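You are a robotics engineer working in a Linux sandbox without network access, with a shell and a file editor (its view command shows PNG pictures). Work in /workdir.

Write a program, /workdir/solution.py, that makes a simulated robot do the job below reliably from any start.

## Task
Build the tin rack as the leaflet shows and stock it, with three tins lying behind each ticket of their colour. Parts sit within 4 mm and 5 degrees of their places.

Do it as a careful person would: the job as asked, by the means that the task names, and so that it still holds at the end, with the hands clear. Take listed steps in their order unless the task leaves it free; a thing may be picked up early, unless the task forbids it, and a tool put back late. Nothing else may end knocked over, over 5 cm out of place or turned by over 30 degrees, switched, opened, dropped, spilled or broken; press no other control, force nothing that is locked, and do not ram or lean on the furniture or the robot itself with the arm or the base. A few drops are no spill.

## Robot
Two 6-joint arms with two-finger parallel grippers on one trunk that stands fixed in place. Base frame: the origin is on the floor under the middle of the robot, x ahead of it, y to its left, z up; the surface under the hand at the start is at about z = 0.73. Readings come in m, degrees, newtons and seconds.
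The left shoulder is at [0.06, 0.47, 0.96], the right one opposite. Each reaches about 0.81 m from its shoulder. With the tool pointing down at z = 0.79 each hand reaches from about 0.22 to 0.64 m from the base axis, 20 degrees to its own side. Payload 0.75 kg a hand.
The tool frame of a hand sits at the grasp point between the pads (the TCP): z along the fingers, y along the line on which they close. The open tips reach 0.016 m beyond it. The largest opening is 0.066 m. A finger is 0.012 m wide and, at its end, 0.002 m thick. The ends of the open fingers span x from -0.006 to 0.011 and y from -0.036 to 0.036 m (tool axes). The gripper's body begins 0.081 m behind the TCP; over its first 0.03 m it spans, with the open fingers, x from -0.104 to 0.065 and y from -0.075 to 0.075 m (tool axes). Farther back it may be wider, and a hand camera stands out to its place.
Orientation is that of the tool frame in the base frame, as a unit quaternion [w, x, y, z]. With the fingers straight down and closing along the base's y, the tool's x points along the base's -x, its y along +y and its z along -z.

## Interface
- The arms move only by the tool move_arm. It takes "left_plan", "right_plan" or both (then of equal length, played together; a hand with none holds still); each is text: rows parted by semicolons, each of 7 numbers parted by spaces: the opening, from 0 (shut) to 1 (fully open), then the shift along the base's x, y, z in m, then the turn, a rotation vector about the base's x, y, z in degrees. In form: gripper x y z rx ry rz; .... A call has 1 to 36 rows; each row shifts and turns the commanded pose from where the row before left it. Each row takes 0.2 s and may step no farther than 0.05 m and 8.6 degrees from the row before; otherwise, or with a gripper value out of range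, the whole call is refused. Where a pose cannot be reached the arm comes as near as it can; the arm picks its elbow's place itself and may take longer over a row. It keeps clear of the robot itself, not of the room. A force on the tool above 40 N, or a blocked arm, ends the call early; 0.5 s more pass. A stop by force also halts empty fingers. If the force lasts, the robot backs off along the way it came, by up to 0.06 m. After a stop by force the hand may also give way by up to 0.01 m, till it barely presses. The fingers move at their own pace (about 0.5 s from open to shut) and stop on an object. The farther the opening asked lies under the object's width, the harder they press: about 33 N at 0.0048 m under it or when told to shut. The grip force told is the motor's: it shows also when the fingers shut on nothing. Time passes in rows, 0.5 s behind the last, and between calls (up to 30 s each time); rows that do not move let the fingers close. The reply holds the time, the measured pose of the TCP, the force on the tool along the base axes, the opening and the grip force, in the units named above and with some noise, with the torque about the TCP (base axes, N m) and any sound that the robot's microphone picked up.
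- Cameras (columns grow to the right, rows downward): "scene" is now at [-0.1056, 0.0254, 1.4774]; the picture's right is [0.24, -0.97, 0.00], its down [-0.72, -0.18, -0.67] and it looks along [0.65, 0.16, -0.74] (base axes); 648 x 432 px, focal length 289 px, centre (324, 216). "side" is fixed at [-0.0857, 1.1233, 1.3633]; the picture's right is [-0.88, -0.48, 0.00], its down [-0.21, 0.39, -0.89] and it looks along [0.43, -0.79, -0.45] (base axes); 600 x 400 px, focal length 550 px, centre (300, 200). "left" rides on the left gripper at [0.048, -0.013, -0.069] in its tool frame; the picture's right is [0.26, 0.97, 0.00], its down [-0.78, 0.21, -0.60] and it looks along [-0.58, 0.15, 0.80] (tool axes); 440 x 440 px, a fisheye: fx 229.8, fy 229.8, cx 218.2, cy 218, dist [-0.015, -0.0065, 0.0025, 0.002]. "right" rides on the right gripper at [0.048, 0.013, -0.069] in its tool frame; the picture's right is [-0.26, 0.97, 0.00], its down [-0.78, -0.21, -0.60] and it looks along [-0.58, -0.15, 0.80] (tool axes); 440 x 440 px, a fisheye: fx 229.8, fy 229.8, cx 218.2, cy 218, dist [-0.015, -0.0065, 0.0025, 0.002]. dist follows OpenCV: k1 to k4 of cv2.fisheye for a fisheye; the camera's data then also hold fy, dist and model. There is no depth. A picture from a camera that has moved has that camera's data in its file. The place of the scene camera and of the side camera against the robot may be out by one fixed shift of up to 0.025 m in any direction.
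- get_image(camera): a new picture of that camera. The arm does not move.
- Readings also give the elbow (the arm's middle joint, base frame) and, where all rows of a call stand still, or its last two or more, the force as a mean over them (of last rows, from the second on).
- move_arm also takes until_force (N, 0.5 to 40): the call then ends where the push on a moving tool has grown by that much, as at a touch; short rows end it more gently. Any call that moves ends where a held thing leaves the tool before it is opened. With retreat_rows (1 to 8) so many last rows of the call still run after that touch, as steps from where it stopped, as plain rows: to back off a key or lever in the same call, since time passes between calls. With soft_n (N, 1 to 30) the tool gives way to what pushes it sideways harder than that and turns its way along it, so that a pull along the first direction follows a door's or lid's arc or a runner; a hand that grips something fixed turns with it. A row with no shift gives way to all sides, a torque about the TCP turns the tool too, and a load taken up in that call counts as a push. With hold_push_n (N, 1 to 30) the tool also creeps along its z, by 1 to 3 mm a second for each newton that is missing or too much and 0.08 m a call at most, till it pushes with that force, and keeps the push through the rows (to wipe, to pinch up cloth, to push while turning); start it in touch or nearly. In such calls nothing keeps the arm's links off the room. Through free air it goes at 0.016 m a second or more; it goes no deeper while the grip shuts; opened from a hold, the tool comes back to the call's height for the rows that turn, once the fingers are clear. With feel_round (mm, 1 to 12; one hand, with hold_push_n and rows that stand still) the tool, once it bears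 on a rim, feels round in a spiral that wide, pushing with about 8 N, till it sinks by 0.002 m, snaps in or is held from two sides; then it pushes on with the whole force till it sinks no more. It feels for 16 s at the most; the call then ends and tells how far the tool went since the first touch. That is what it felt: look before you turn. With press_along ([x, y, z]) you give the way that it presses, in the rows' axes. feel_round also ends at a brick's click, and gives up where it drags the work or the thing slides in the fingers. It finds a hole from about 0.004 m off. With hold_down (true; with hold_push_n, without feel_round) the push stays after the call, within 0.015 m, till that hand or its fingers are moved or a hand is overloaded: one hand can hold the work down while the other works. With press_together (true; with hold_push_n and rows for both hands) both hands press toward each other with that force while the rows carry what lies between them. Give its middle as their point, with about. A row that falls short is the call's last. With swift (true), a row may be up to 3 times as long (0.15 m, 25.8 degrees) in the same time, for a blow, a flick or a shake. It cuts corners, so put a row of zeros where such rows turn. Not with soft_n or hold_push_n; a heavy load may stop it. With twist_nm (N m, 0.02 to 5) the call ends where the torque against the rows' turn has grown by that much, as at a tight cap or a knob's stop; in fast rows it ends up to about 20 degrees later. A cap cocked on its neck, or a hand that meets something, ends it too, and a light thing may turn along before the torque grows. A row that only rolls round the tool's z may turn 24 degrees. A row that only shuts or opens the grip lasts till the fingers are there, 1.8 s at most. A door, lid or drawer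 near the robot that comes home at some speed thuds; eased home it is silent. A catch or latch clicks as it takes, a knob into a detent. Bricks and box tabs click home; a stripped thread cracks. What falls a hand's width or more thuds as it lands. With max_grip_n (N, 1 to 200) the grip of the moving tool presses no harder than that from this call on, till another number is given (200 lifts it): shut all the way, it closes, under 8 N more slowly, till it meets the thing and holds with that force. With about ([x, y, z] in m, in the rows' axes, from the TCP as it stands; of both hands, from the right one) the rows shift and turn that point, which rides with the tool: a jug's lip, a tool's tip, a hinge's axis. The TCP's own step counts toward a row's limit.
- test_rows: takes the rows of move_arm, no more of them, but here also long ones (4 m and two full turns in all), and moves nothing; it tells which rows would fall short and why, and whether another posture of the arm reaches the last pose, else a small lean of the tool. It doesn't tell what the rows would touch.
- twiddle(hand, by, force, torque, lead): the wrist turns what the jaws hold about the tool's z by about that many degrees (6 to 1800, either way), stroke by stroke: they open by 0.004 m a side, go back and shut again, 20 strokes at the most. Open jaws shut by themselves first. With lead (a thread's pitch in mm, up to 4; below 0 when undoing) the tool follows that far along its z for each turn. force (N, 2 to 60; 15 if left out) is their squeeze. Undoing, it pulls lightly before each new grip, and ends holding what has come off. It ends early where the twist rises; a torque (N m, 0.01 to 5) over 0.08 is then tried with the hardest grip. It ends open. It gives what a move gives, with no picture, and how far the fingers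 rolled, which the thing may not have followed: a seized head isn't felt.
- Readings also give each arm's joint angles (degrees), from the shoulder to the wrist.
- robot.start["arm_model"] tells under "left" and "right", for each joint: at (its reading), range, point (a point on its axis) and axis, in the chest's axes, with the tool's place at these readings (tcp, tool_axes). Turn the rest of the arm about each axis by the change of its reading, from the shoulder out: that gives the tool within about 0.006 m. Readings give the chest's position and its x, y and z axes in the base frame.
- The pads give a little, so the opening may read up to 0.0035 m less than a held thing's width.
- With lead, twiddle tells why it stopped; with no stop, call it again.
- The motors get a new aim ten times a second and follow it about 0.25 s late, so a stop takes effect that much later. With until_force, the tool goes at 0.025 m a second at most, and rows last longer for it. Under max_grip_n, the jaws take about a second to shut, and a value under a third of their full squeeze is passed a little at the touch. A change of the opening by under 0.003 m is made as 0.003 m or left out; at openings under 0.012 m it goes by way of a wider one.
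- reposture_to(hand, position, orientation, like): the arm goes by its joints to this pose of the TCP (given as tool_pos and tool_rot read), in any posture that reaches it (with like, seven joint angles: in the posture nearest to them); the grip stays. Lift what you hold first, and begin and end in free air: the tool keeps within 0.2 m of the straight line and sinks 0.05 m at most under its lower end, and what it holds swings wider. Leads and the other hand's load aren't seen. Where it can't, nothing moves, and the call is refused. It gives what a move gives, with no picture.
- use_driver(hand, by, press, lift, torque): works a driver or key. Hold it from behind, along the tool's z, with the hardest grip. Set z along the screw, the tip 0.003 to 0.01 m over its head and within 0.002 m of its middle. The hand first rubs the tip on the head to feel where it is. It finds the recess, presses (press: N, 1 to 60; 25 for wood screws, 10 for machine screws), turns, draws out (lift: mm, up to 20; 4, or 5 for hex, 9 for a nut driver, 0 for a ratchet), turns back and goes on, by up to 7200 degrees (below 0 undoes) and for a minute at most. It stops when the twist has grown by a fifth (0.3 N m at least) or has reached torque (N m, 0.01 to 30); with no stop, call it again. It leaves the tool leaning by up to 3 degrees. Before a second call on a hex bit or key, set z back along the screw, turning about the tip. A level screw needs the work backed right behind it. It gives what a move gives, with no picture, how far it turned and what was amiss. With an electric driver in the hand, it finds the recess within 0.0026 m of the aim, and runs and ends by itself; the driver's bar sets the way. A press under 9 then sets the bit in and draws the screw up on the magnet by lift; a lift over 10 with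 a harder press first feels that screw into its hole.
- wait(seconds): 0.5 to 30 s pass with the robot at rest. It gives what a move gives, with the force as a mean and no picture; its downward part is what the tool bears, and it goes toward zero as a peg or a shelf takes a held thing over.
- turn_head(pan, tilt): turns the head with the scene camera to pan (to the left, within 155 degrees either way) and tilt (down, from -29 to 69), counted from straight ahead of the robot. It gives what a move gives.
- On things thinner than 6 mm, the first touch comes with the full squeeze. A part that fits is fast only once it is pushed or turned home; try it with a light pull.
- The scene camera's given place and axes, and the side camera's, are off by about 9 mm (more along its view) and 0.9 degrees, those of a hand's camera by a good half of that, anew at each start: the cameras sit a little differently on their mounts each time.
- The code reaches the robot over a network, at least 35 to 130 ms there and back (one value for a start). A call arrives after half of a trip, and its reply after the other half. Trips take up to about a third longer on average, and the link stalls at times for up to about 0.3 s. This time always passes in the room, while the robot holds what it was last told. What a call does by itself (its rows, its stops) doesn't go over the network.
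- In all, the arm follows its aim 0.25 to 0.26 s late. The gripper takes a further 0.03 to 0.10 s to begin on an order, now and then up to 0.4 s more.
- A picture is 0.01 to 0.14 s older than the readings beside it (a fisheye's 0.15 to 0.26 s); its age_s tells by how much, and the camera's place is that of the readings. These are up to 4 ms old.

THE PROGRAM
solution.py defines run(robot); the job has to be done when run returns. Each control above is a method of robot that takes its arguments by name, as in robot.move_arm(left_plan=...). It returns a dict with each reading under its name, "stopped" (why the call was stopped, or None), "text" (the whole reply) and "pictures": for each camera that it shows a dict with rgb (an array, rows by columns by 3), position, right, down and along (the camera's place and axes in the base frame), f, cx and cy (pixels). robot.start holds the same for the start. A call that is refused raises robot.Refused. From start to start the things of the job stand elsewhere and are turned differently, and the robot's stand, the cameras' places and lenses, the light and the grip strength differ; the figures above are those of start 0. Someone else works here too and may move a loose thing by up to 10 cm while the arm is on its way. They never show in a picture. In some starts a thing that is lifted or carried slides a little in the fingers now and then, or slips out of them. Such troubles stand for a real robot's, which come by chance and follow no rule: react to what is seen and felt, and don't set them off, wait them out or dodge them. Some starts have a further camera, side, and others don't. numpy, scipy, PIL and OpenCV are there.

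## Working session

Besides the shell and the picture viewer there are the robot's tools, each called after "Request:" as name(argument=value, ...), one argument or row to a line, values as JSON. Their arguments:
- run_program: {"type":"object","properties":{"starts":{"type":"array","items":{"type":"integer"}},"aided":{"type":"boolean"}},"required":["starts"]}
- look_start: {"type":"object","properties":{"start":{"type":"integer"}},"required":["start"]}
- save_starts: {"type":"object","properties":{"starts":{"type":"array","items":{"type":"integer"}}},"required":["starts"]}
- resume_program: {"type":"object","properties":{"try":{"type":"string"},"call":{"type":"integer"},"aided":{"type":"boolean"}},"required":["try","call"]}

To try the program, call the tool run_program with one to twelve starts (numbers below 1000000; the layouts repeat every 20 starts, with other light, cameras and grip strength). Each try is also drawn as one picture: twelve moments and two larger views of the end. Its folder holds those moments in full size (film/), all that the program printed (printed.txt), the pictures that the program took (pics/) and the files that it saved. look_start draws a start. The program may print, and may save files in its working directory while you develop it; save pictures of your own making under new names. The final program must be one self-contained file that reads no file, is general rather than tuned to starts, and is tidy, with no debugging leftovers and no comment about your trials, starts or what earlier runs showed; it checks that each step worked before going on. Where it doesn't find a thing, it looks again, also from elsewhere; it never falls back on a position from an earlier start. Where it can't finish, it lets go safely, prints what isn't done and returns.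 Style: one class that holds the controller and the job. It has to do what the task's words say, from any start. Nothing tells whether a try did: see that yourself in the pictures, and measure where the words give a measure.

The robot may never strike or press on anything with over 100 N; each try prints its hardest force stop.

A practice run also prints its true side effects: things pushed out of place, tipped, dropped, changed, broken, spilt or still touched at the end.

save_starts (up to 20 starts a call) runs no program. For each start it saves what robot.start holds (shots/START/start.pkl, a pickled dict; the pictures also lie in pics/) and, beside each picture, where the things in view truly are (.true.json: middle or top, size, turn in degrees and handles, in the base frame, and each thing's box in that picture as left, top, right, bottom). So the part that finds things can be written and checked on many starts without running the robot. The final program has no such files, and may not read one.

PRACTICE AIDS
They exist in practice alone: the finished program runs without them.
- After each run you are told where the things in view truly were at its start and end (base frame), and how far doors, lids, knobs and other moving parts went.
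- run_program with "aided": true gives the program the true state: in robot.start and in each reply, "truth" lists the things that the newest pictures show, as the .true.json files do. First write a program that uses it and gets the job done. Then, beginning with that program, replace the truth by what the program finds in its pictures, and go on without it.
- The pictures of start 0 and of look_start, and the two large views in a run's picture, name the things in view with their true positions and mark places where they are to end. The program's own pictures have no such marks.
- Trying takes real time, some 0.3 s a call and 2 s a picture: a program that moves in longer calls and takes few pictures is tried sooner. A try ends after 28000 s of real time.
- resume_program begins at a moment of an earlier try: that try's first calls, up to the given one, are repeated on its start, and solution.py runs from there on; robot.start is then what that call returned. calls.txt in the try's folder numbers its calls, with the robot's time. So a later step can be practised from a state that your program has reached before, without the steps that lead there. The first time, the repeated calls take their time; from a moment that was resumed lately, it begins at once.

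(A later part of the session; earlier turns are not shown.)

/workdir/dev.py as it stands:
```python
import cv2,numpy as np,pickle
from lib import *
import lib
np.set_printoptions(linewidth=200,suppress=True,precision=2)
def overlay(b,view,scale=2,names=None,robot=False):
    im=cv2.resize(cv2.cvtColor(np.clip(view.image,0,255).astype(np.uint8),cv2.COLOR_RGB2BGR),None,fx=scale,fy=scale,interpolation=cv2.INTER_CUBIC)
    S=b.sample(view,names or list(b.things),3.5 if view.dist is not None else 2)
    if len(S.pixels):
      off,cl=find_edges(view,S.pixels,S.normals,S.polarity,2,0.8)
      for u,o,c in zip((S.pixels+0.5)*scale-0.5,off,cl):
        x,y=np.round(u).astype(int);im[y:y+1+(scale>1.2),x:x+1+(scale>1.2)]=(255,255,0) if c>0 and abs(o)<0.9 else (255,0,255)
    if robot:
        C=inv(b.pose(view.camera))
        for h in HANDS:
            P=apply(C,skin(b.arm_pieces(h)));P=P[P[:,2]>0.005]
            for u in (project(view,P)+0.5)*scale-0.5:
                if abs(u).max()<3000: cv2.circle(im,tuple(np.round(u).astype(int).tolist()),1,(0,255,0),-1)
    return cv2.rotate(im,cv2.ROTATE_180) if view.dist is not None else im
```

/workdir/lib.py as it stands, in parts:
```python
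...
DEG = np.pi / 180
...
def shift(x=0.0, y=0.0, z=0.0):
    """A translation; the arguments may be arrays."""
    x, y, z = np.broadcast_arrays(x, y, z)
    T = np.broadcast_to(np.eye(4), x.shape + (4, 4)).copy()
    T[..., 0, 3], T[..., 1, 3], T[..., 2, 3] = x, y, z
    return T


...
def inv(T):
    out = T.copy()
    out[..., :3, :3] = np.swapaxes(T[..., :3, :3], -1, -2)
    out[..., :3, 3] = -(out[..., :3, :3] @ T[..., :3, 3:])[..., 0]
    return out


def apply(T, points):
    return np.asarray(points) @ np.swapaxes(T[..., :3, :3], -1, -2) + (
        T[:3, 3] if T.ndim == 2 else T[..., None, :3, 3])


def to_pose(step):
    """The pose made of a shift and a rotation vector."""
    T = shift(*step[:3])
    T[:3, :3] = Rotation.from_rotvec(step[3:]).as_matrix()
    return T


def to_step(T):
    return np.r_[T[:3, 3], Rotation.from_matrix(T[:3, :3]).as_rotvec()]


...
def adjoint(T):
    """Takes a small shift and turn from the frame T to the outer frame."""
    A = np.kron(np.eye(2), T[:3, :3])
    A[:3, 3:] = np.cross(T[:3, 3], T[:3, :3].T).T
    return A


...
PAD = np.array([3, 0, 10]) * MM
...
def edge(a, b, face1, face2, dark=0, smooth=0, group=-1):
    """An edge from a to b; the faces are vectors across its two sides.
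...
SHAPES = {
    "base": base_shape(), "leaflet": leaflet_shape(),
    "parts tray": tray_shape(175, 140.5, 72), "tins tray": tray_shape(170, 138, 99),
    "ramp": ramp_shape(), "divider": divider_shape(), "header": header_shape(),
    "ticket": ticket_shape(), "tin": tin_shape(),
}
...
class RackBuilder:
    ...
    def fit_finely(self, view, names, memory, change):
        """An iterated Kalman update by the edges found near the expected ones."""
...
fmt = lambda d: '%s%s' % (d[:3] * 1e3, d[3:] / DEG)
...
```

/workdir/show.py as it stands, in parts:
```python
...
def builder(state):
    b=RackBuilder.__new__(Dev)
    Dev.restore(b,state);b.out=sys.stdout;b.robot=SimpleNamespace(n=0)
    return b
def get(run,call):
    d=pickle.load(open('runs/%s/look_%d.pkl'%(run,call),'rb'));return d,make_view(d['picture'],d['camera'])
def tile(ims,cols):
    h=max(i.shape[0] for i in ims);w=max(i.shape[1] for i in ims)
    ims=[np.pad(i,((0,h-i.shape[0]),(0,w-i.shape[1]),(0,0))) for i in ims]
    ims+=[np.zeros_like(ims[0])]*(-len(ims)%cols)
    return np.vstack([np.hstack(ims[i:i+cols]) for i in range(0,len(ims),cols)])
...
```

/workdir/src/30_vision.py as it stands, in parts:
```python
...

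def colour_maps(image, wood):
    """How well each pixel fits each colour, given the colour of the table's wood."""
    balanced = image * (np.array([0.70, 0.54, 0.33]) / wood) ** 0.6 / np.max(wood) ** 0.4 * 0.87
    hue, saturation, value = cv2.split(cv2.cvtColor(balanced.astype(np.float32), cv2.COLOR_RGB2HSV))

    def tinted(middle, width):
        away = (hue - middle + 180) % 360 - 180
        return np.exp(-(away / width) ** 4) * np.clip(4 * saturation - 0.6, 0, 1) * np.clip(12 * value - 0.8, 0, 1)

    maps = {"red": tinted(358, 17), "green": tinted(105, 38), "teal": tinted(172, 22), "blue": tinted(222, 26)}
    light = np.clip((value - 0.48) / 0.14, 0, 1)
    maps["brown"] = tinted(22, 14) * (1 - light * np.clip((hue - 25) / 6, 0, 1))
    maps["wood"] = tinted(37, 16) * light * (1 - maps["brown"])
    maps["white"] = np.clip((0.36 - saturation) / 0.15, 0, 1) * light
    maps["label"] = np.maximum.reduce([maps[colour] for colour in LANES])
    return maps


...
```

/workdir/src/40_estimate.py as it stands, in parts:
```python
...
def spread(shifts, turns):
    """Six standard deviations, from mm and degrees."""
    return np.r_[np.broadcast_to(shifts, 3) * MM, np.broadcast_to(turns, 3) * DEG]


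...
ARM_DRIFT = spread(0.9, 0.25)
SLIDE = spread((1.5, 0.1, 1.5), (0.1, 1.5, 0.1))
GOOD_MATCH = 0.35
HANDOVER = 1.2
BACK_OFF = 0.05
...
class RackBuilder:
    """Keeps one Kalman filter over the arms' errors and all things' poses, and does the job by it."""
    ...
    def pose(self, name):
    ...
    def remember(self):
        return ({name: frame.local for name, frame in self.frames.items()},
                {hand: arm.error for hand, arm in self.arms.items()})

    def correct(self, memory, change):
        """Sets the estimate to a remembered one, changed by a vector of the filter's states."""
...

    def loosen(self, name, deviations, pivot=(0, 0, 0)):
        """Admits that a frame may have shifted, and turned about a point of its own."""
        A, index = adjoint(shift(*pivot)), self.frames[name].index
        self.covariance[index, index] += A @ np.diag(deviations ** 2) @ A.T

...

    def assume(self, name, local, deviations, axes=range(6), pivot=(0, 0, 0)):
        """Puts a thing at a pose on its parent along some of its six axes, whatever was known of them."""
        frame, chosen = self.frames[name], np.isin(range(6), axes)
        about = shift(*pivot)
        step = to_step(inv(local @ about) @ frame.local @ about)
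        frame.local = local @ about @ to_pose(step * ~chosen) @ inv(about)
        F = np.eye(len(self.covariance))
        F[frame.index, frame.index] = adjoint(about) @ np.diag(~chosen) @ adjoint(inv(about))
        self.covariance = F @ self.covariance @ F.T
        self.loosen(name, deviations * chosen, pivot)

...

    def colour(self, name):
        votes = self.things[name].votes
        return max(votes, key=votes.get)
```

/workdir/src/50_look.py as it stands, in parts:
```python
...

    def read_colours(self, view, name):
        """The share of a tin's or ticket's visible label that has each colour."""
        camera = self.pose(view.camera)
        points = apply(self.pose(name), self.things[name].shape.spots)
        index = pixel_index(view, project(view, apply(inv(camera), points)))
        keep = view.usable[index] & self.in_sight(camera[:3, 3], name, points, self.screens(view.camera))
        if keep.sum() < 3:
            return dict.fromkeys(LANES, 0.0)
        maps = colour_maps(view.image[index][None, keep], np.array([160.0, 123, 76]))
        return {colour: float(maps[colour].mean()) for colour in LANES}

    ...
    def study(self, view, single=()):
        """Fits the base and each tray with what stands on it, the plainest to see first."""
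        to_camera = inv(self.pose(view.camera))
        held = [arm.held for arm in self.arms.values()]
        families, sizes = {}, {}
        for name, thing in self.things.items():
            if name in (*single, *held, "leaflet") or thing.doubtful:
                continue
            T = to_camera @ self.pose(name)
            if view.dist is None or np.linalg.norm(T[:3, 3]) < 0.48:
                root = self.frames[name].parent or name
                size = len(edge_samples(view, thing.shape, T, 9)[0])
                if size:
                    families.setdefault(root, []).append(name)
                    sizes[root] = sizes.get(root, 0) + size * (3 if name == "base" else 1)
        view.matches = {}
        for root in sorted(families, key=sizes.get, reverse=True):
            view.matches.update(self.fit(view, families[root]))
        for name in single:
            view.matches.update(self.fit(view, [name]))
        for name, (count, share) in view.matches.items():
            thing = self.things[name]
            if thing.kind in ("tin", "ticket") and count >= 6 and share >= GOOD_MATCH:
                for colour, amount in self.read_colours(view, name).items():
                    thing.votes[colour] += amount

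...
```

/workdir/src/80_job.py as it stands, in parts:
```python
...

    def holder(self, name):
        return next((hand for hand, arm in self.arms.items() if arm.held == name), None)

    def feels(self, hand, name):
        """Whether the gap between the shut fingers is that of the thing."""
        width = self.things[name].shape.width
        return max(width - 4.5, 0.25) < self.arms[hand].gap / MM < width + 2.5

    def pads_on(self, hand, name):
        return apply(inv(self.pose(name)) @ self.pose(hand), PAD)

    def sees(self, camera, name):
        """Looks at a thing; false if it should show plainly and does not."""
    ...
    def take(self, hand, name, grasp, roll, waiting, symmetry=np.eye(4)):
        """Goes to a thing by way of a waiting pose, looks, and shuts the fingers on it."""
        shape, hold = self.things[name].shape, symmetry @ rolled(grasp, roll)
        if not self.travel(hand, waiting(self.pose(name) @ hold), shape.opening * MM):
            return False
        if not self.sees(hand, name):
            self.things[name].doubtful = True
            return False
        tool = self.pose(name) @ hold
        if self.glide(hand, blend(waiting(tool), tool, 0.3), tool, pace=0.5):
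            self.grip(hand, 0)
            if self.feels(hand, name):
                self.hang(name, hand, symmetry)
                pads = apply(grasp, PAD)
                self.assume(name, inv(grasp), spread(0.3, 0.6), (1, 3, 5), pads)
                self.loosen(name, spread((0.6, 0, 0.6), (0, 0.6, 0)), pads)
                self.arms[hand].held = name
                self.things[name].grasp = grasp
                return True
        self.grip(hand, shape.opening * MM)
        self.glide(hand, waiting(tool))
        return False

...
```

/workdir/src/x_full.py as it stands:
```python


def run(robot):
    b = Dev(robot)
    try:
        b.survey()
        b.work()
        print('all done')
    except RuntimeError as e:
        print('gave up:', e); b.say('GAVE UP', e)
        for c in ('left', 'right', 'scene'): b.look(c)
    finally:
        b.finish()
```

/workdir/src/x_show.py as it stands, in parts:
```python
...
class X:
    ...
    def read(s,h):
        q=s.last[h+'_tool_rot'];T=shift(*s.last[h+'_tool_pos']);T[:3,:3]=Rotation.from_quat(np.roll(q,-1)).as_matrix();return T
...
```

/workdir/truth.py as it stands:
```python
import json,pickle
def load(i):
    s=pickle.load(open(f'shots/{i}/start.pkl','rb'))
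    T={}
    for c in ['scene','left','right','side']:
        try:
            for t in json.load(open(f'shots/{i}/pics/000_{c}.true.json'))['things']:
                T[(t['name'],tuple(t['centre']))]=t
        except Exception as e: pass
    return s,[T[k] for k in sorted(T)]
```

View /workdir/v/s.png

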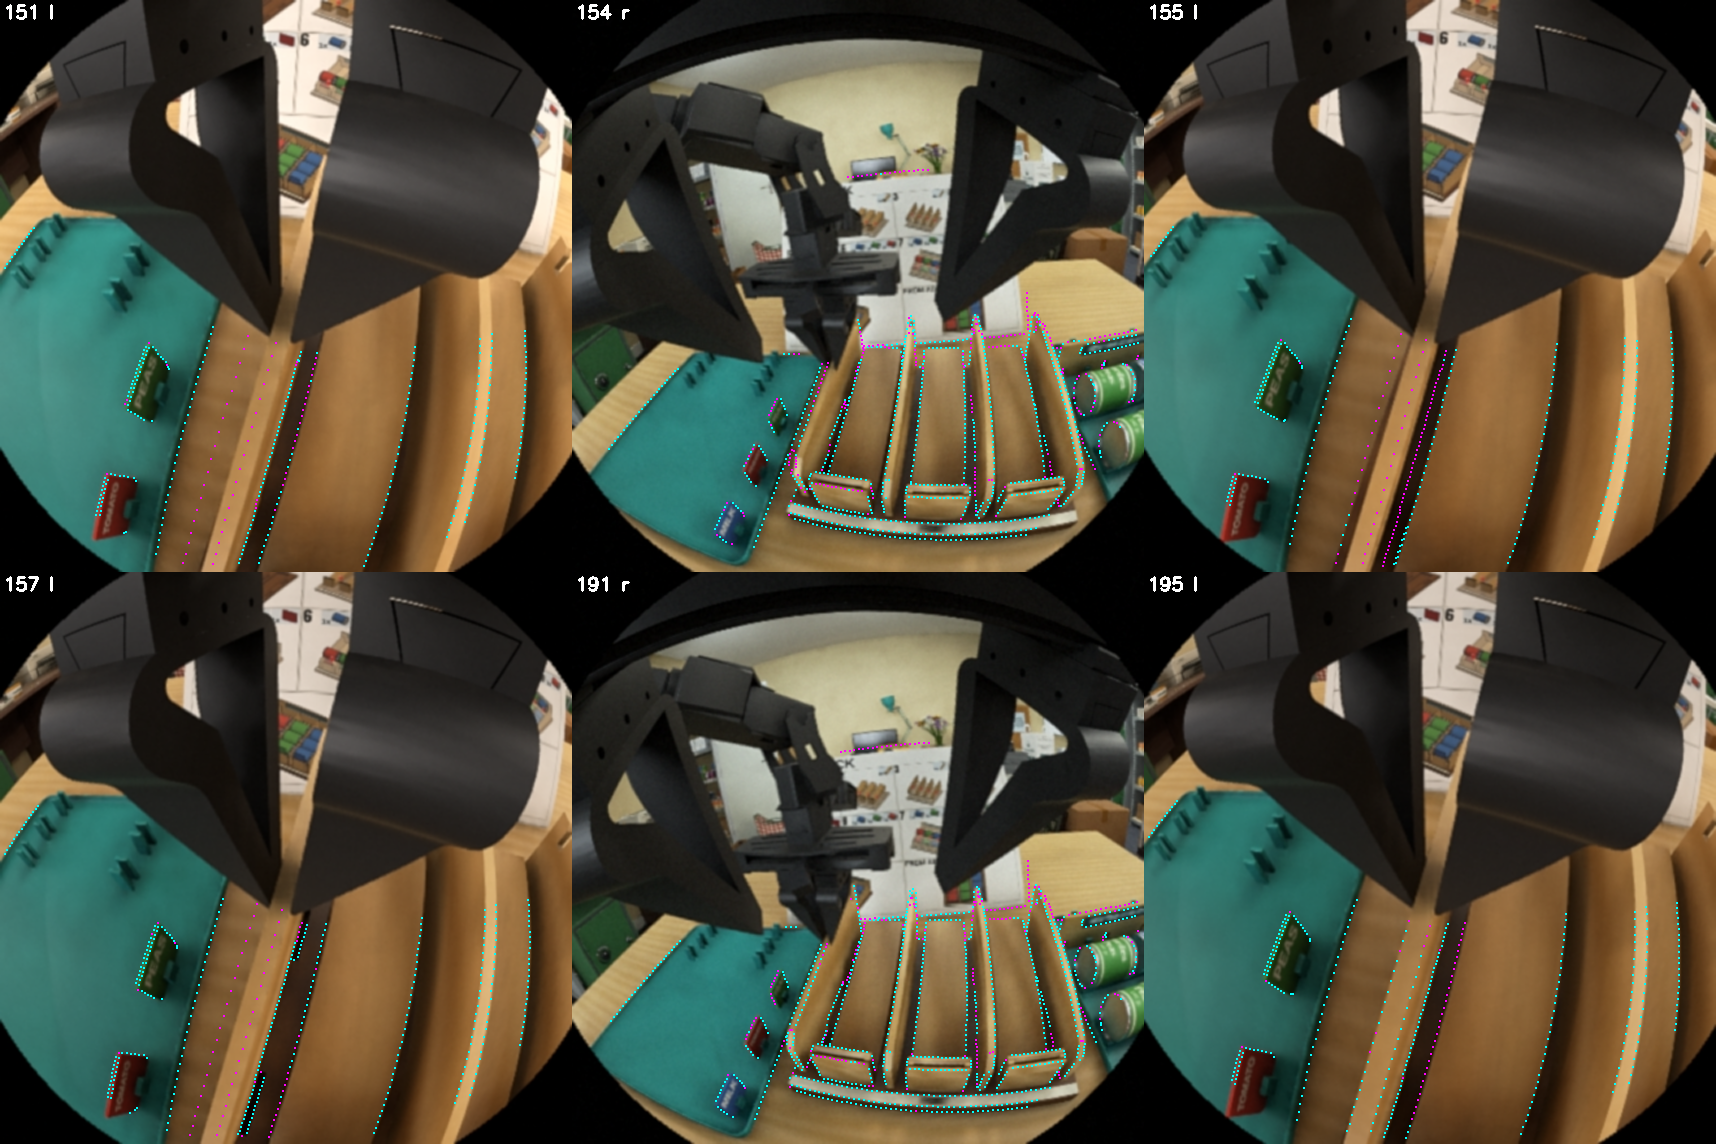

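```bash
cd /workdir
python - <<'E'
import re
p='src/40_estimate.py';s=open(p).read()
s=s.replace('''SLIDE = spread((1.5, 0.1, 1.5), (0.1, 1.5, 0.1))
''','''SLIDE = spread((1.5, 0.1, 1.5), (0.1, 1.5, 0.1))
NUDGE = spread((1.5, 1.5, 0.05), (0.02, 0.02, 0.5))
''')
s=s.replace('''    def loosen(self, name, deviations, pivot=(0, 0, 0)):
        """Admits that a frame may have shifted, and turned about a point of its own."""
        A, index = adjoint(shift(*pivot)), self.frames[name].index
''','''    def snapshot(self):
        return self.remember(), self.covariance.copy()

    def go_back(self, snapshot):
        self.correct(snapshot[0], np.zeros(len(self.covariance)))
        self.covariance = snapshot[1].copy()

    def loosen(self, name, deviations, pivot=np.eye(4)):
        """Admits that a frame may have shifted along, and turned about, the axes of a pivot on it."""
        A, index = adjoint(pivot), self.frames[name].index
''')
s=s.replace('''axes=range(6), pivot=(0, 0, 0)):
        """Puts a thing at a pose on its parent along some of its six axes, whatever was known of them."""
        frame, chosen = self.frames[name], np.isin(range(6), axes)
        about = shift(*pivot)
        step = to_step(inv(local @ about) @ frame.local @ about)
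        frame.local = local @ about @ to_pose(step * ~chosen) @ inv(about)
        F = np.eye(len(self.covariance))
        F[frame.index, frame.index] = adjoint(about) @ np.diag(~chosen) @ adjoint(inv(about))
''','''axes=range(6), pivot=np.eye(4)):
        """Puts a thing at a pose on its parent along some of a pivot's six axes, whatever was known of them."""
        frame, chosen = self.frames[name], np.isin(range(6), axes)
        step = to_step(inv(local @ pivot) @ frame.local @ pivot)
        frame.local = local @ pivot @ to_pose(step * ~chosen) @ inv(pivot)
        F = np.eye(len(self.covariance))
        F[frame.index, frame.index] = adjoint(pivot) @ np.diag(~chosen) @ adjoint(inv(pivot))
''')
s=s.replace('''    def colour(self, name):''','''    def holder(self, name):
        return next((hand for hand, arm in self.arms.items() if arm.held == name), None)

    def pads_on(self, hand, name):
        """The frame between a hand's pads, in a thing's frame."""
        return inv(self.pose(name)) @ self.pose(hand) @ shift(*PAD)

    def colour(self, name):''')
open(p,'w').write(s)

p='src/80_job.py';s=open(p).read()
s=s.replace('''    def holder(self, name):
        return next((hand for hand, arm in self.arms.items() if arm.held == name), None)

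''','')
s=s.replace('''    def pads_on(self, hand, name):
        return apply(inv(self.pose(name)) @ self.pose(hand), PAD)

''','')
s=s.replace("pads = apply(grasp, PAD)\n","pads = grasp @ shift(*PAD)\n")
open(p,'w').write(s)

p='src/50_look.py';s=open(p).read()
s=s.replace('''    def read_colours(self''','''    def fit_widely(self, view, name, names, plain):
        """Fits things; if less than the plain share matches, tries whether the one that bears them has shifted."""
        hand, before = self.holder(name), self.snapshot()
        leeway = (SLIDE, self.pads_on(hand, name)) if hand else (NUDGE, np.eye(4))
        best, kept = self.fit(view, names), self.snapshot()
        for scale in (3, 8, 8):
            count, share = overall(best)
            if count < 12 or share >= plain:
                break
            self.go_back(before)
            self.loosen(name, scale * leeway[0], leeway[1])
            matches = self.fit(view, names)
            new_count, new_share = overall(matches)
            if new_share >= max(0.5, share + 0.15) and new_count * new_share >= count * share + 5:
                best, kept = matches, self.snapshot()
        self.go_back(kept)
        return best

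    def read_colours(self''')
s=s.replace('''view.matches.update(self.fit(view, families[root]))''','''view.matches.update(self.fit_widely(view, root, families[root], 0.45))''')
s=s.replace('''view.matches.update(self.fit(view, [name]))''','''view.matches.update(self.fit_widely(view, name, [name], 0.75))''')
open(p,'w').write(s)

p='src/30_vision.py';s=open(p).read()
s=s.replace('''def colour_maps(image, wood):''','''def overall(matches):
    """The count of edge points and the share of them that matched, over several things."""
    counts, shares = np.array(list(matches.values())).T
    return counts.sum(), counts @ shares / max(counts.sum(), 1)


def colour_maps(image, wood):''')
open(p,'w').write(s)
E
./build.sh src/x_full.py
cat > t_replay.py <<'E'
"""t_replay.py RUN... : replays study() on recorded looks, lists where a wide fit was taken"""
import sys,glob,time
from show import *
class R(Dev):
    def fit(s,view,names):
        m=RackBuilder.fit(s,view,names);s.trace.append(overall(m));return m
    def fit_widely(s,view,name,names,plain):
        s.trace=[];old=s.frames[name].local;m=RackBuilder.fit_widely(s,view,name,names,plain)
        s.tries+=len(s.trace)>1
        if overall(m)!=s.trace[0]: print(s.tag,name,'held' if s.holder(name) else 'family' if plain<0.5 else 'single',' '.join('%d/%.2f'%t for t in s.trace),lib.fmt(to_step(inv(old)@s.frames[name].local)),flush=True)
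        return m
for run in sys.argv[1:]:
    tries=0;t=time.time();calls=sorted(int(f.split('_')[-1][:-4]) for f in glob.glob('runs/%s/look_*.pkl'%run))
    for c in calls:
        d,v=get(run,c);b=builder(d['before']);b.__class__=R;b.tag='%s %d %s'%(run,c,d['camera'][0]);b.tries=0
        RackBuilder.study(b,v,d['single']);tries+=b.tries
    print(run,'looks',len(calls),'retries',tries,'%.0fs'%(time.time()-t))
E
export OMP_NUM_THREADS=1 OPENBLAS_NUM_THREADS=1
(python t_replay.py 010_start10 010_start1 010_start6 010_start0 > v/r1.txt &
python t_replay.py 010_start8 010_start9 010_start3 010_start4 > v/r2.txt; wait); cat v/r1.txt v/r2.txt | sed -E 's/ +/ /g'
```

```text
010_start10 70 l ramp 4 held 67/0.34 68/0.84 [ 2.77 -0.03 0.39][-0.24 0.03 0.41]
010_start10 73 r ramp 4 held 136/0.48 136/0.67 135/0.66 135/0.66 [-0.22 -0.39 -0.34][-0.57 0.04 -0.03]
010_start10 81 l tins tray family 16/0.44 18/0.89 [-0.56 1.77 -0. ][-0. -0. 0.01]
010_start10 151 l divider 10 held 65/0.57 53/0.74 51/1.00 [ 4.16 0.49 -19.09][ 0.89 -0.39 0.04]
010_start10 155 l divider 10 held 64/0.05 67/0.31 57/0.63 56/0.62 [-8.73 -3.96 -7.6 ][-2.16 3.83 0.47]
010_start10 157 l divider 10 held 66/0.48 53/0.66 51/1.00 [ 4.44 1.72 -12.81][1.39 0.15 0.05]
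010_start10 161 l divider 10 held 67/0.24 52/0.62 53/1.00 [ 5.09 2.01 -10.68][ 1.53 -0.83 0.01]
010_start10 163 l divider 10 held 67/0.52 53/0.75 [ 5.74 0.64 -6.27][ 0.61 -3.58 -0.12]
010_start10 167 l divider 10 held 67/0.31 52/0.65 53/1.00 [-13.84 1.51 -11.47][1.37 1.54 0.35]
010_start10 170 l divider 10 held 66/0.14 60/0.30 43/0.98 [ 9.38 3.68 -10.51][ 2.49 -1.4 -0.03]
010_start10 173 l divider 10 held 66/0.55 53/0.85 [ 4.16 0.46 -5.66][ 0.46 -2.3 -0.08]
010_start10 176 r divider 10 held 72/0.53 72/0.39 72/0.78 [ 1.04 -0.05 -10.06][ 0.35 -0.16 0.03]
010_start10 177 l divider 10 held 66/0.53 60/0.98 [ 1.84 0.07 -5.29][ 0.29 -0.5 0.02]
010_start10 179 r divider 10 held 68/0.54 57/0.88 [-0.46 -0.07 -9.31][ 0.12 0.05 -0.02]
010_start10 180 l divider 10 held 65/0.55 52/0.96 [ 2.48 -0. -6.11][ 0.21 -1.04 -0.03]
010_start10 183 l divider 10 held 64/0.05 53/0.96 [ 1.49 -0.59 -5.85][-0.18 -0.84 0.14]
010_start10 186 l divider 10 held 64/0.19 67/0.93 [ 0.24 -1. -6.04][-0.52 -0.13 0.09]
010_start10 188 l divider 10 held 67/0.57 67/0.94 [-0.09 -0.97 -6.17][-0.51 0.24 0.07]
010_start10 198 l divider 10 held 69/0.41 66/0.97 [-2.53 -0.65 2.81][-0.43 0.89 0.08]
010_start10 212 r header 21 held 77/0.30 77/0.52 68/0.75 [-19.66 -1.59 -0.37][-1.71 -1.36 0.1 ]
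010_start10 244 l parts tray family 40/0.33 41/0.83 [-0.91 1.6 0.01][ 0.01 -0. -0.25]
010_start10 262 l parts tray family 25/0.40 25/0.76 [-0.01 1.48 0.01][ 0. 0. -0.35]
010_start10 263 l parts tray family 25/0.44 25/0.72 [ 0.02 1.17 -0.01][-0. -0. -0.44]
010_start10 looks 102 retries 31 28s
010_start1 71 r ramp 4 held 133/0.53 132/0.55 132/0.71 132/0.66 [-0.37 -1.34 0.32][-2.61 -0.21 -0.5 ]
010_start1 221 l parts tray family 24/0.38 24/0.58 [0.02 1.12 0.01][ 0. 0. -0.17]
010_start1 268 r tin 15 held 219/0.39 220/0.54 220/0.55 220/0.55 [ 1.15 0.04 -0.42][-0. -0.81 -0.01]
010_start1 286 r tin 13 held 250/0.49 250/0.64 250/0.65 250/0.66 [-0.29 0.01 0.87][ 0.02 0.69 -0.05]
010_start1 300 r parts tray family 41/0.27 41/0.63 [-1.08 1.24 -0.03][ 0. 0. -0.32]
010_start1 304 r parts tray family 34/0.21 34/0.65 [-1.2 1.65 -0.02][ 0. 0. -0.22]
010_start1 310 l parts tray family 31/0.00 30/0.50 [ 0.03 4.3 -0. ][ 0. -0. -1.22]
010_start1 311 r parts tray family 40/0.17 41/0.63 [-0.54 1.83 -0.01][ 0. 0. -0.29]
010_start1 339 l tins tray family 60/0.40 62/0.68 [0.09 1.85 0.01][-0. -0.01 0.28]
010_start1 346 l tins tray family 61/0.43 61/0.66 [0.02 1.29 0.01][-0. -0. 0.24]
010_start1 386 l tin 14 held 69/0.58 62/0.63 70/0.89 [-2.93 0.81 0.89][-0.03 1.05 -0.89]
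010_start1 412 r tins tray family 59/0.44 59/0.88 [8.79 2.65 0.03][-0.02 -0. -0.13]
010_start1 looks 138 retries 56 41s
010_start6 72 r parts tray family 27/0.37 28/0.93 [ 2.64 -1.75 -0.01][ 0. 0.01 -1.29]
010_start6 172 l parts tray family 53/0.30 53/0.72 [-2.4 -1.28 -0.03][ 0.01 -0. 0.01]
010_start6 227 l parts tray family 54/0.09 57/0.46 55/0.56 [-2.88 1.31 -0.02][ 0.01 0. -0.24]
010_start6 228 l parts tray family 54/0.04 55/0.51 [0.38 1.19 0. ][ 0. 0. -0.21]
010_start6 looks 82 retries 12 19s
010_start0 7 l parts tray family 24/0.00 22/1.00 [ 0.11 3.22 -0. ][0. 0. 0.14]
010_start0 17 r parts tray family 28/0.29 29/0.52 [ 4.24 -0.08 -0.01][0. 0. 0.78]
010_start0 62 l ramp 4 single 92/0.22 92/0.59 123/0.26 126/0.34 [1.34 0.21 0.01][ 0.02 -0.01 -1.51]
010_start0 looks 27 retries 4 5s
010_start8 9 l tins tray family 29/0.34 29/0.93 [-1.97 2.14 -0. ][ 0. -0. -0.07]
010_start8 78 l ramp 4 held 130/0.60 132/0.75 [ 0.67 -1. 0.06][-2.47 -0.16 0.16]
010_start8 82 l ramp 4 held 132/0.70 132/0.79 132/0.96 [ 0.2 -1.18 0.11][-2.34 -0.16 -0.36]
010_start8 85 l ramp 4 held 132/0.66 132/0.93 [ 0.34 -0.37 0.42][-0.94 -0.17 -0.41]
010_start8 121 l divider 8 held 46/0.74 46/0.98 [-1.41 -0.01 1.74][-0.04 1.17 0.05]
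010_start8 177 l header 21 held 60/0.73 59/0.86 60/0.85 60/0.88 [ 0.05 -0.4 8.02][-0.13 -0.7 0.42]
010_start8 224 l ticket 7 held 21/0.62 21/0.76 22/0.82 [-2.95 -1.03 2.23][-1.12 0.85 -0.15]
010_start8 237 l parts tray family 28/0.36 28/0.57 [-0.63 0.98 -0. ][ 0. 0. -0.36]
010_start8 290 l tins tray family 28/0.36 32/0.28 31/0.52 [ 7.26 -7.8 0.02][ 0.01 -0.02 3.78]
010_start8 302 r tin 13 held 266/0.55 266/0.72 266/0.70 265/0.71 [-0.26 -0. 0.4 ][-0.02 0.51 -0.17]
010_start8 337 l tins tray family 30/0.43 32/0.66 [-0.32 -3.06 0.01][-0.01 -0. -0.1 ]
010_start8 367 r tin 17 held 239/0.35 238/0.48 238/0.51 238/0.53 [ 0.6 -0.03 -0.14][-0.07 -0.03 -0.03]
010_start8 432 r tin 19 held 266/0.45 266/0.64 266/0.64 266/0.64 [0.62 0. 0.7 ][-0.02 0.19 0.05]
010_start8 looks 145 retries 71 49s
010_start9 68 l tins tray family 14/0.43 14/0.79 [-0.62 1.56 -0. ][-0. 0. 0.15]
010_start9 155 l divider 10 held 55/0.64 55/0.93 [ 0.38 0.12 -4.39][ 0.16 -0.02 -0.27]
010_start9 158 r divider 10 held 91/0.63 91/0.88 [ 0.7 0.01 -4.35][-0.07 0.47 0.08]
010_start9 174 r header 21 held 55/0.33 55/0.36 54/0.74 52/0.75 [-0.29 -2.73 -1.77][-2.52 -1.43 0.16]
010_start9 234 l parts tray family 28/0.29 29/0.76 [-2.21 0.89 -0. ][ 0. 0. -0.32]
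010_start9 243 l ticket 6 held 23/0.74 23/0.91 24/0.92 [-1.3 -0.58 1.16][-0.57 0.73 -0.06]
010_start9 268 r tin 12 single 34/0.44 31/0.61 36/0.61 35/0.63 [-2.51 2.15 0.21][ 0. 0.36 -3.69]
010_start9 269 l tin 12 single 120/0.58 132/0.80 [1.25 2.7 0.26][-0. 0.13 0.47]
010_start9 289 l tin 14 held 203/0.31 221/0.58 214/0.57 215/0.57 [0.12 0.05 1.16][-0.04 0.11 -0.07]
010_start9 296 l tins tray family 13/0.38 15/0.80 [-1.09 0.42 0. ][ 0. -0. -0.6]
010_start9 308 r tin 17 held 233/0.64 224/0.78 224/0.79 [ 1.18 -0.29 1.53][0.09 0.1 0.17]
010_start9 380 r tins tray family 69/0.42 62/0.31 68/0.63 [ 0.76 -2.21 -0.02][-0.12 0.03 0.02]
010_start9 383 l tins tray family 65/0.34 66/0.62 [-0.12 2.1 0.01][-0. 0. -0.19]
010_start9 390 l tins tray family 65/0.35 67/0.66 [-1.66 2.28 -0. ][-0. 0. -0.09]
010_start9 427 l tins tray family 56/0.41 56/0.61 [1.4 1.44 0.02][-0. 0.01 0.38]
010_start9 438 r tin 18 held 42/0.64 42/0.86 [ 1.7 -0.01 2.82][-0. -0.4 -0.09]
010_start9 448 r tins tray family 46/0.41 48/0.81 [0.6 3.21 0.01][ 0. 0.01 -0.29]
010_start9 457 l tins tray family 34/0.35 35/0.86 [10.13 3.1 0.01][-0. -0.01 -0.23]
010_start9 464 l tins tray family 33/0.30 33/0.85 [10.86 3.1 0.01][-0. -0.01 -0.21]
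010_start9 looks 154 retries 58 45s
010_start3 55 l ramp 2 held 95/0.56 98/0.88 [-0.21 -0.02 -1.57][ 0.01 -0.03 0.02]
010_start3 73 l ramp 4 held 65/0.46 65/0.82 [ 0.32 0.01 -1.46][-0.12 0.16 0.02]
010_start3 80 l tins tray family 14/0.36 17/0.65 [-1.27 1.73 -0. ][-0. -0. -0.01]
010_start3 139 l divider 10 single 52/0.56 53/1.00 [-0.31 2.03 -0. ][-0.03 -0. -0.09]
010_start3 144 l divider 10 held 57/0.63 56/0.93 [ 1.97 -0.03 -5.09][ 0.02 -1.19 -0.52]
010_start3 165 l header 21 held 45/0.49 46/0.43 32/0.88 [ 4.07 -1.14 -2.27][-0.98 -1.74 0.33]
010_start3 170 r header 21 held 42/0.74 40/0.75 44/0.91 [ 1.33 -1.85 -4.61][-1.28 1.75 -0.62]
010_start3 175 r tins tray family 39/0.28 43/0.63 [10.02 -0.26 0.01][ 0.01 -0. 0.68]
010_start3 183 r tins tray family 39/0.38 42/0.62 [10.79 -0.37 0.01][ 0.01 -0.01 0.65]
010_start3 223 l ticket 6 single 20/0.60 22/0.95 [-1.57 1.97 -0. ][-0.03 0. -0.35]
010_start3 239 l ticket 6 single 15/0.73 30/0.90 [-2.53 -6.49 0.14][-0.19 0.09 -0.03]
010_start3 269 l tin 15 held 81/0.46 82/0.40 83/0.48 82/0.72 [-3.35 -0.99 1.53][0.03 0.67 0.58]
010_start3 322 r tins tray family 30/0.43 29/0.59 34/0.56 34/0.59 [11.22 -2.22 0.02][-0.01 -0.01 2.78]
010_start3 325 r tin 14 single 115/0.68 115/0.95 [0.59 0.63 0.02][0.01 0.01 0.05]
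010_start3 331 r parts tray family 14/0.43 15/0.87 [-3.47 0.23 -0. ][ 0. 0. -0.22]
010_start3 looks 117 retries 45 28s
010_start4 9 l tins tray family 30/0.37 31/0.84 [-0.26 2.38 -0.01][-0. -0. -0.47]
010_start4 looks 29 retries 2 5s
```

```bash
cd /workdir && cat > showm.py <<'E'
"""showm.py scale RUN:call[b|r|g|n] ... : overlays from several runs; n = replay with the present code"""
from show import *
scale=float(sys.argv[1]);ims=[]
for a in sys.argv[2:]:
    run,c=a.split(':');d,v=get(run,int(c.rstrip('brgn')));b=builder(d['before' if c[-1] in 'bn' else 'after'])
    if c[-1]=='n': RackBuilder.study(b,v,d['single']);print(a,{n:v.matches[n] for n in d['single']})
    if c[-1]=='r':
        im=cv2.resize(cv2.cvtColor(d['picture']['rgb'],cv2.COLOR_RGB2BGR),None,fx=scale,fy=scale,interpolation=cv2.INTER_CUBIC)
        if v.dist is not None: im=cv2.rotate(im,cv2.ROTATE_180)
    else: im=overlay(b,v,scale,robot=c[-1]=='g')
    im=np.ascontiguousarray(im);cv2.putText(im,a[4:]+' '+d['camera'][0],(3,18),0,0.6,(255,255,255),2);ims.append(im)
cv2.imwrite('v/s.png',tile(ims,max(1,min(len(ims),int(1800/ims[0].shape[1])))))
E
export OMP_NUM_THREADS=1 OPENBLAS_NUM_THREADS=1; python showm.py 1.3 010_start10:212 010_start9:174 010_start8:177 010_start3:165 010_start9:289 010_start8:367
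```

```text
(no output)
```

View /workdir/v/s.png

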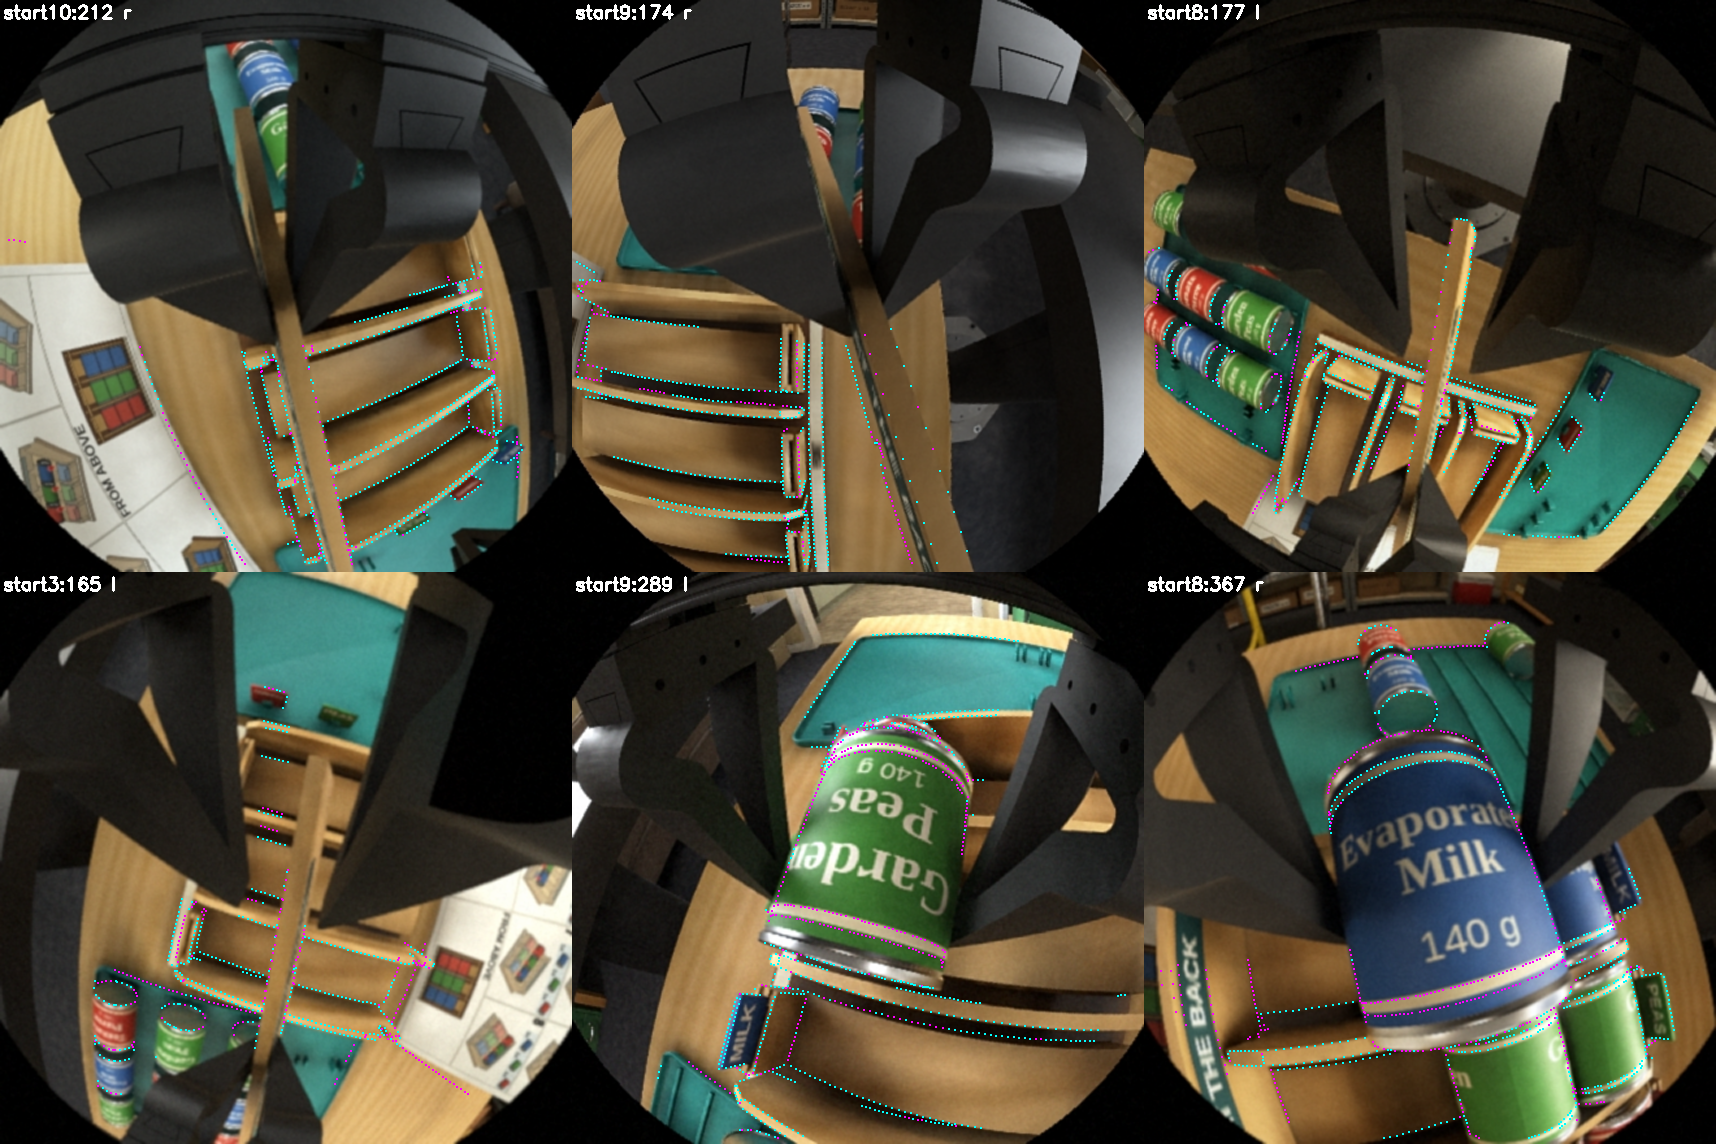

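```bash
cd /workdir && export OMP_NUM_THREADS=1 OPENBLAS_NUM_THREADS=1; cat > t_z.py <<'E'
from show import *
ims=[]
for run,c,box in (('010_start8',367,(130,100,370,390)),('010_start9',289,(120,90,360,380))):
    d,v=get(run,c);b=builder(d['before']);RackBuilder.study(b,v,d['single'])
    im=overlay(b,v,3.5,names=list(d['single']));x0,y0,x1,y1=[int(k*3.5) for k in box];ims.append(im[y0:y1,x0:x1])
cv2.imwrite('v/s.png',tile(ims,2))
E
python t_z.py
```

```text
(no output)
```

View /workdir/v/s.png

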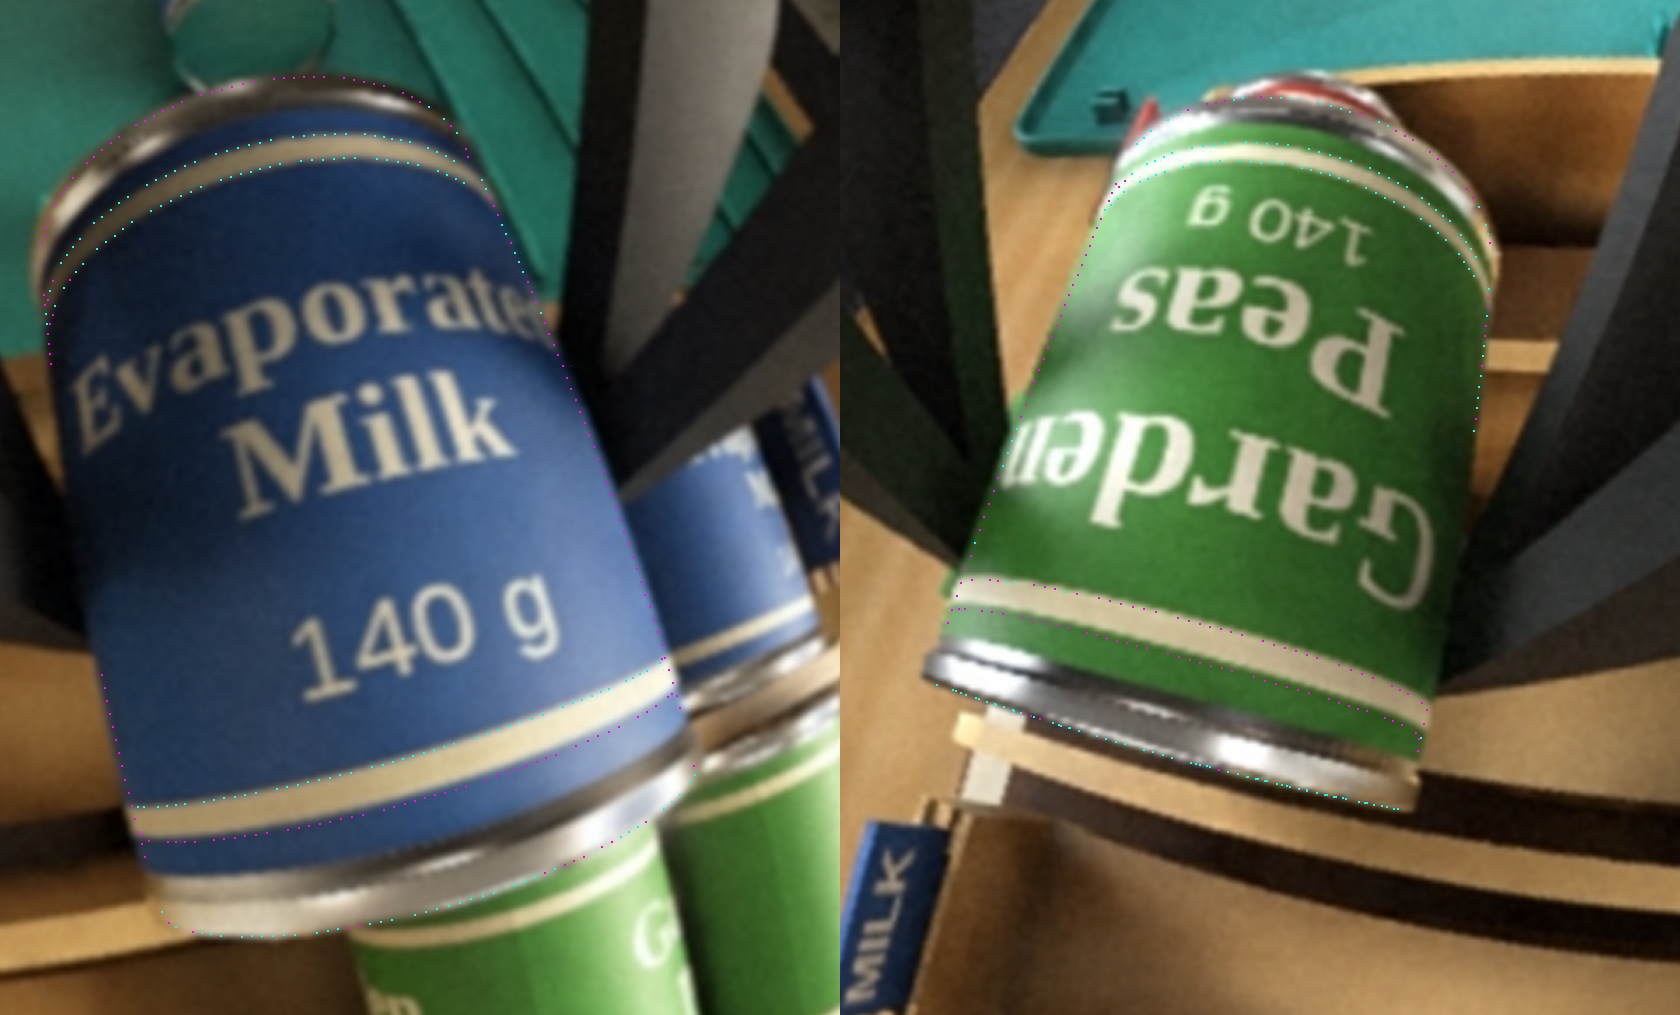

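```bash
cd /workdir && export OMP_NUM_THREADS=1 OPENBLAS_NUM_THREADS=1; cat > t_z.py <<'E'
from show import *
import glob
def edges(s0,s1,end_x,rim,body):
    angles=np.arange(24)*15*DEG;U=np.c_[0*angles,np.cos(angles),np.sin(angles)];x=np.array([1.0,0,0]);E=[]
    for z,a,b in zip(np.roll(U,1,0),U,np.roll(U,-1,0)):
        A,B,Z=a*body,b*body,z*body
        E.append(edge(A-30*x,A+30*x,B-A,Z-A,smooth=1,group=len(E)))
        for k,end in enumerate((-x,x)):
            E.append(edge(a*rim+end_x*end,b*rim+end_x*end,-8*end,-8*a,group=1+3*k))
            E.append(edge(A+s0*end,B+s0*end,-8*end,(s1-s0)*end,1,group=2+3*k))
            E.append(edge(A+s1*end,B+s1*end,3.5*end,-(s1-s0)*end,1,group=3+3*k))
    return np.array(E)
L=[]
for run in ('010_start1','010_start8','010_start9'):
    for c in sorted(int(f.split('_')[-1][:-4]) for f in glob.glob('runs/%s/look_*.pkl'%run))[100::2]:
        d,v=get(run,c)
        if d['single'] and d['single'][0].startswith('tin') and d['matches'][d['single'][0]][0]>100:
            b=builder(d['before']);RackBuilder.study(b,v,d['single']);n=d['single'][0];b.loosen(n,spread(0.7,0.7));L.append((b,v,n,b.snapshot()))
print(len(L))
def score(p):
    SHAPES['tin'].edges=edges(*p);r=[]
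    for b,v,n,snap in L:
        b.go_back(snap);r.append(b.fit_finely(v,[n],snap[0],np.zeros(len(b.covariance)))[2][n][1])
    return np.mean(r),np.min(r)
p=np.array([24,27,34.8,26.6,26.6]);best=score(p);print(best)
for step in (0.3,0.3,0.15,0.15):
    for i in range(5):
        for sg in (1,-1):
            q=p.copy();q[i]+=sg*step;r=score(q)
            if r[0]>best[0]: p,best=q,r;break
    print(p,best,flush=True)
E
time python t_z.py
```

```text
47
(np.float64(0.6793727520723394), np.float64(0.4930875576036866))
[24.  26.7 35.1 26.6 26.9] (np.float64(0.8089763516749905), np.float64(0.4602510460251046))
[24.  26.7 35.1 26.9 27.2] (np.float64(0.8416654805452425), np.float64(0.3360995850622407))
[24.   26.7  35.1  27.05 27.2 ] (np.float64(0.850535362164586), np.float64(0.3512396694214876))
[24.  26.7 35.1 27.2 27.2] (np.float64(0.8565596953881783), np.float64(0.35269709543568467))
real	0m58.150s
user	0m55.233s
sys	0m2.863s
```

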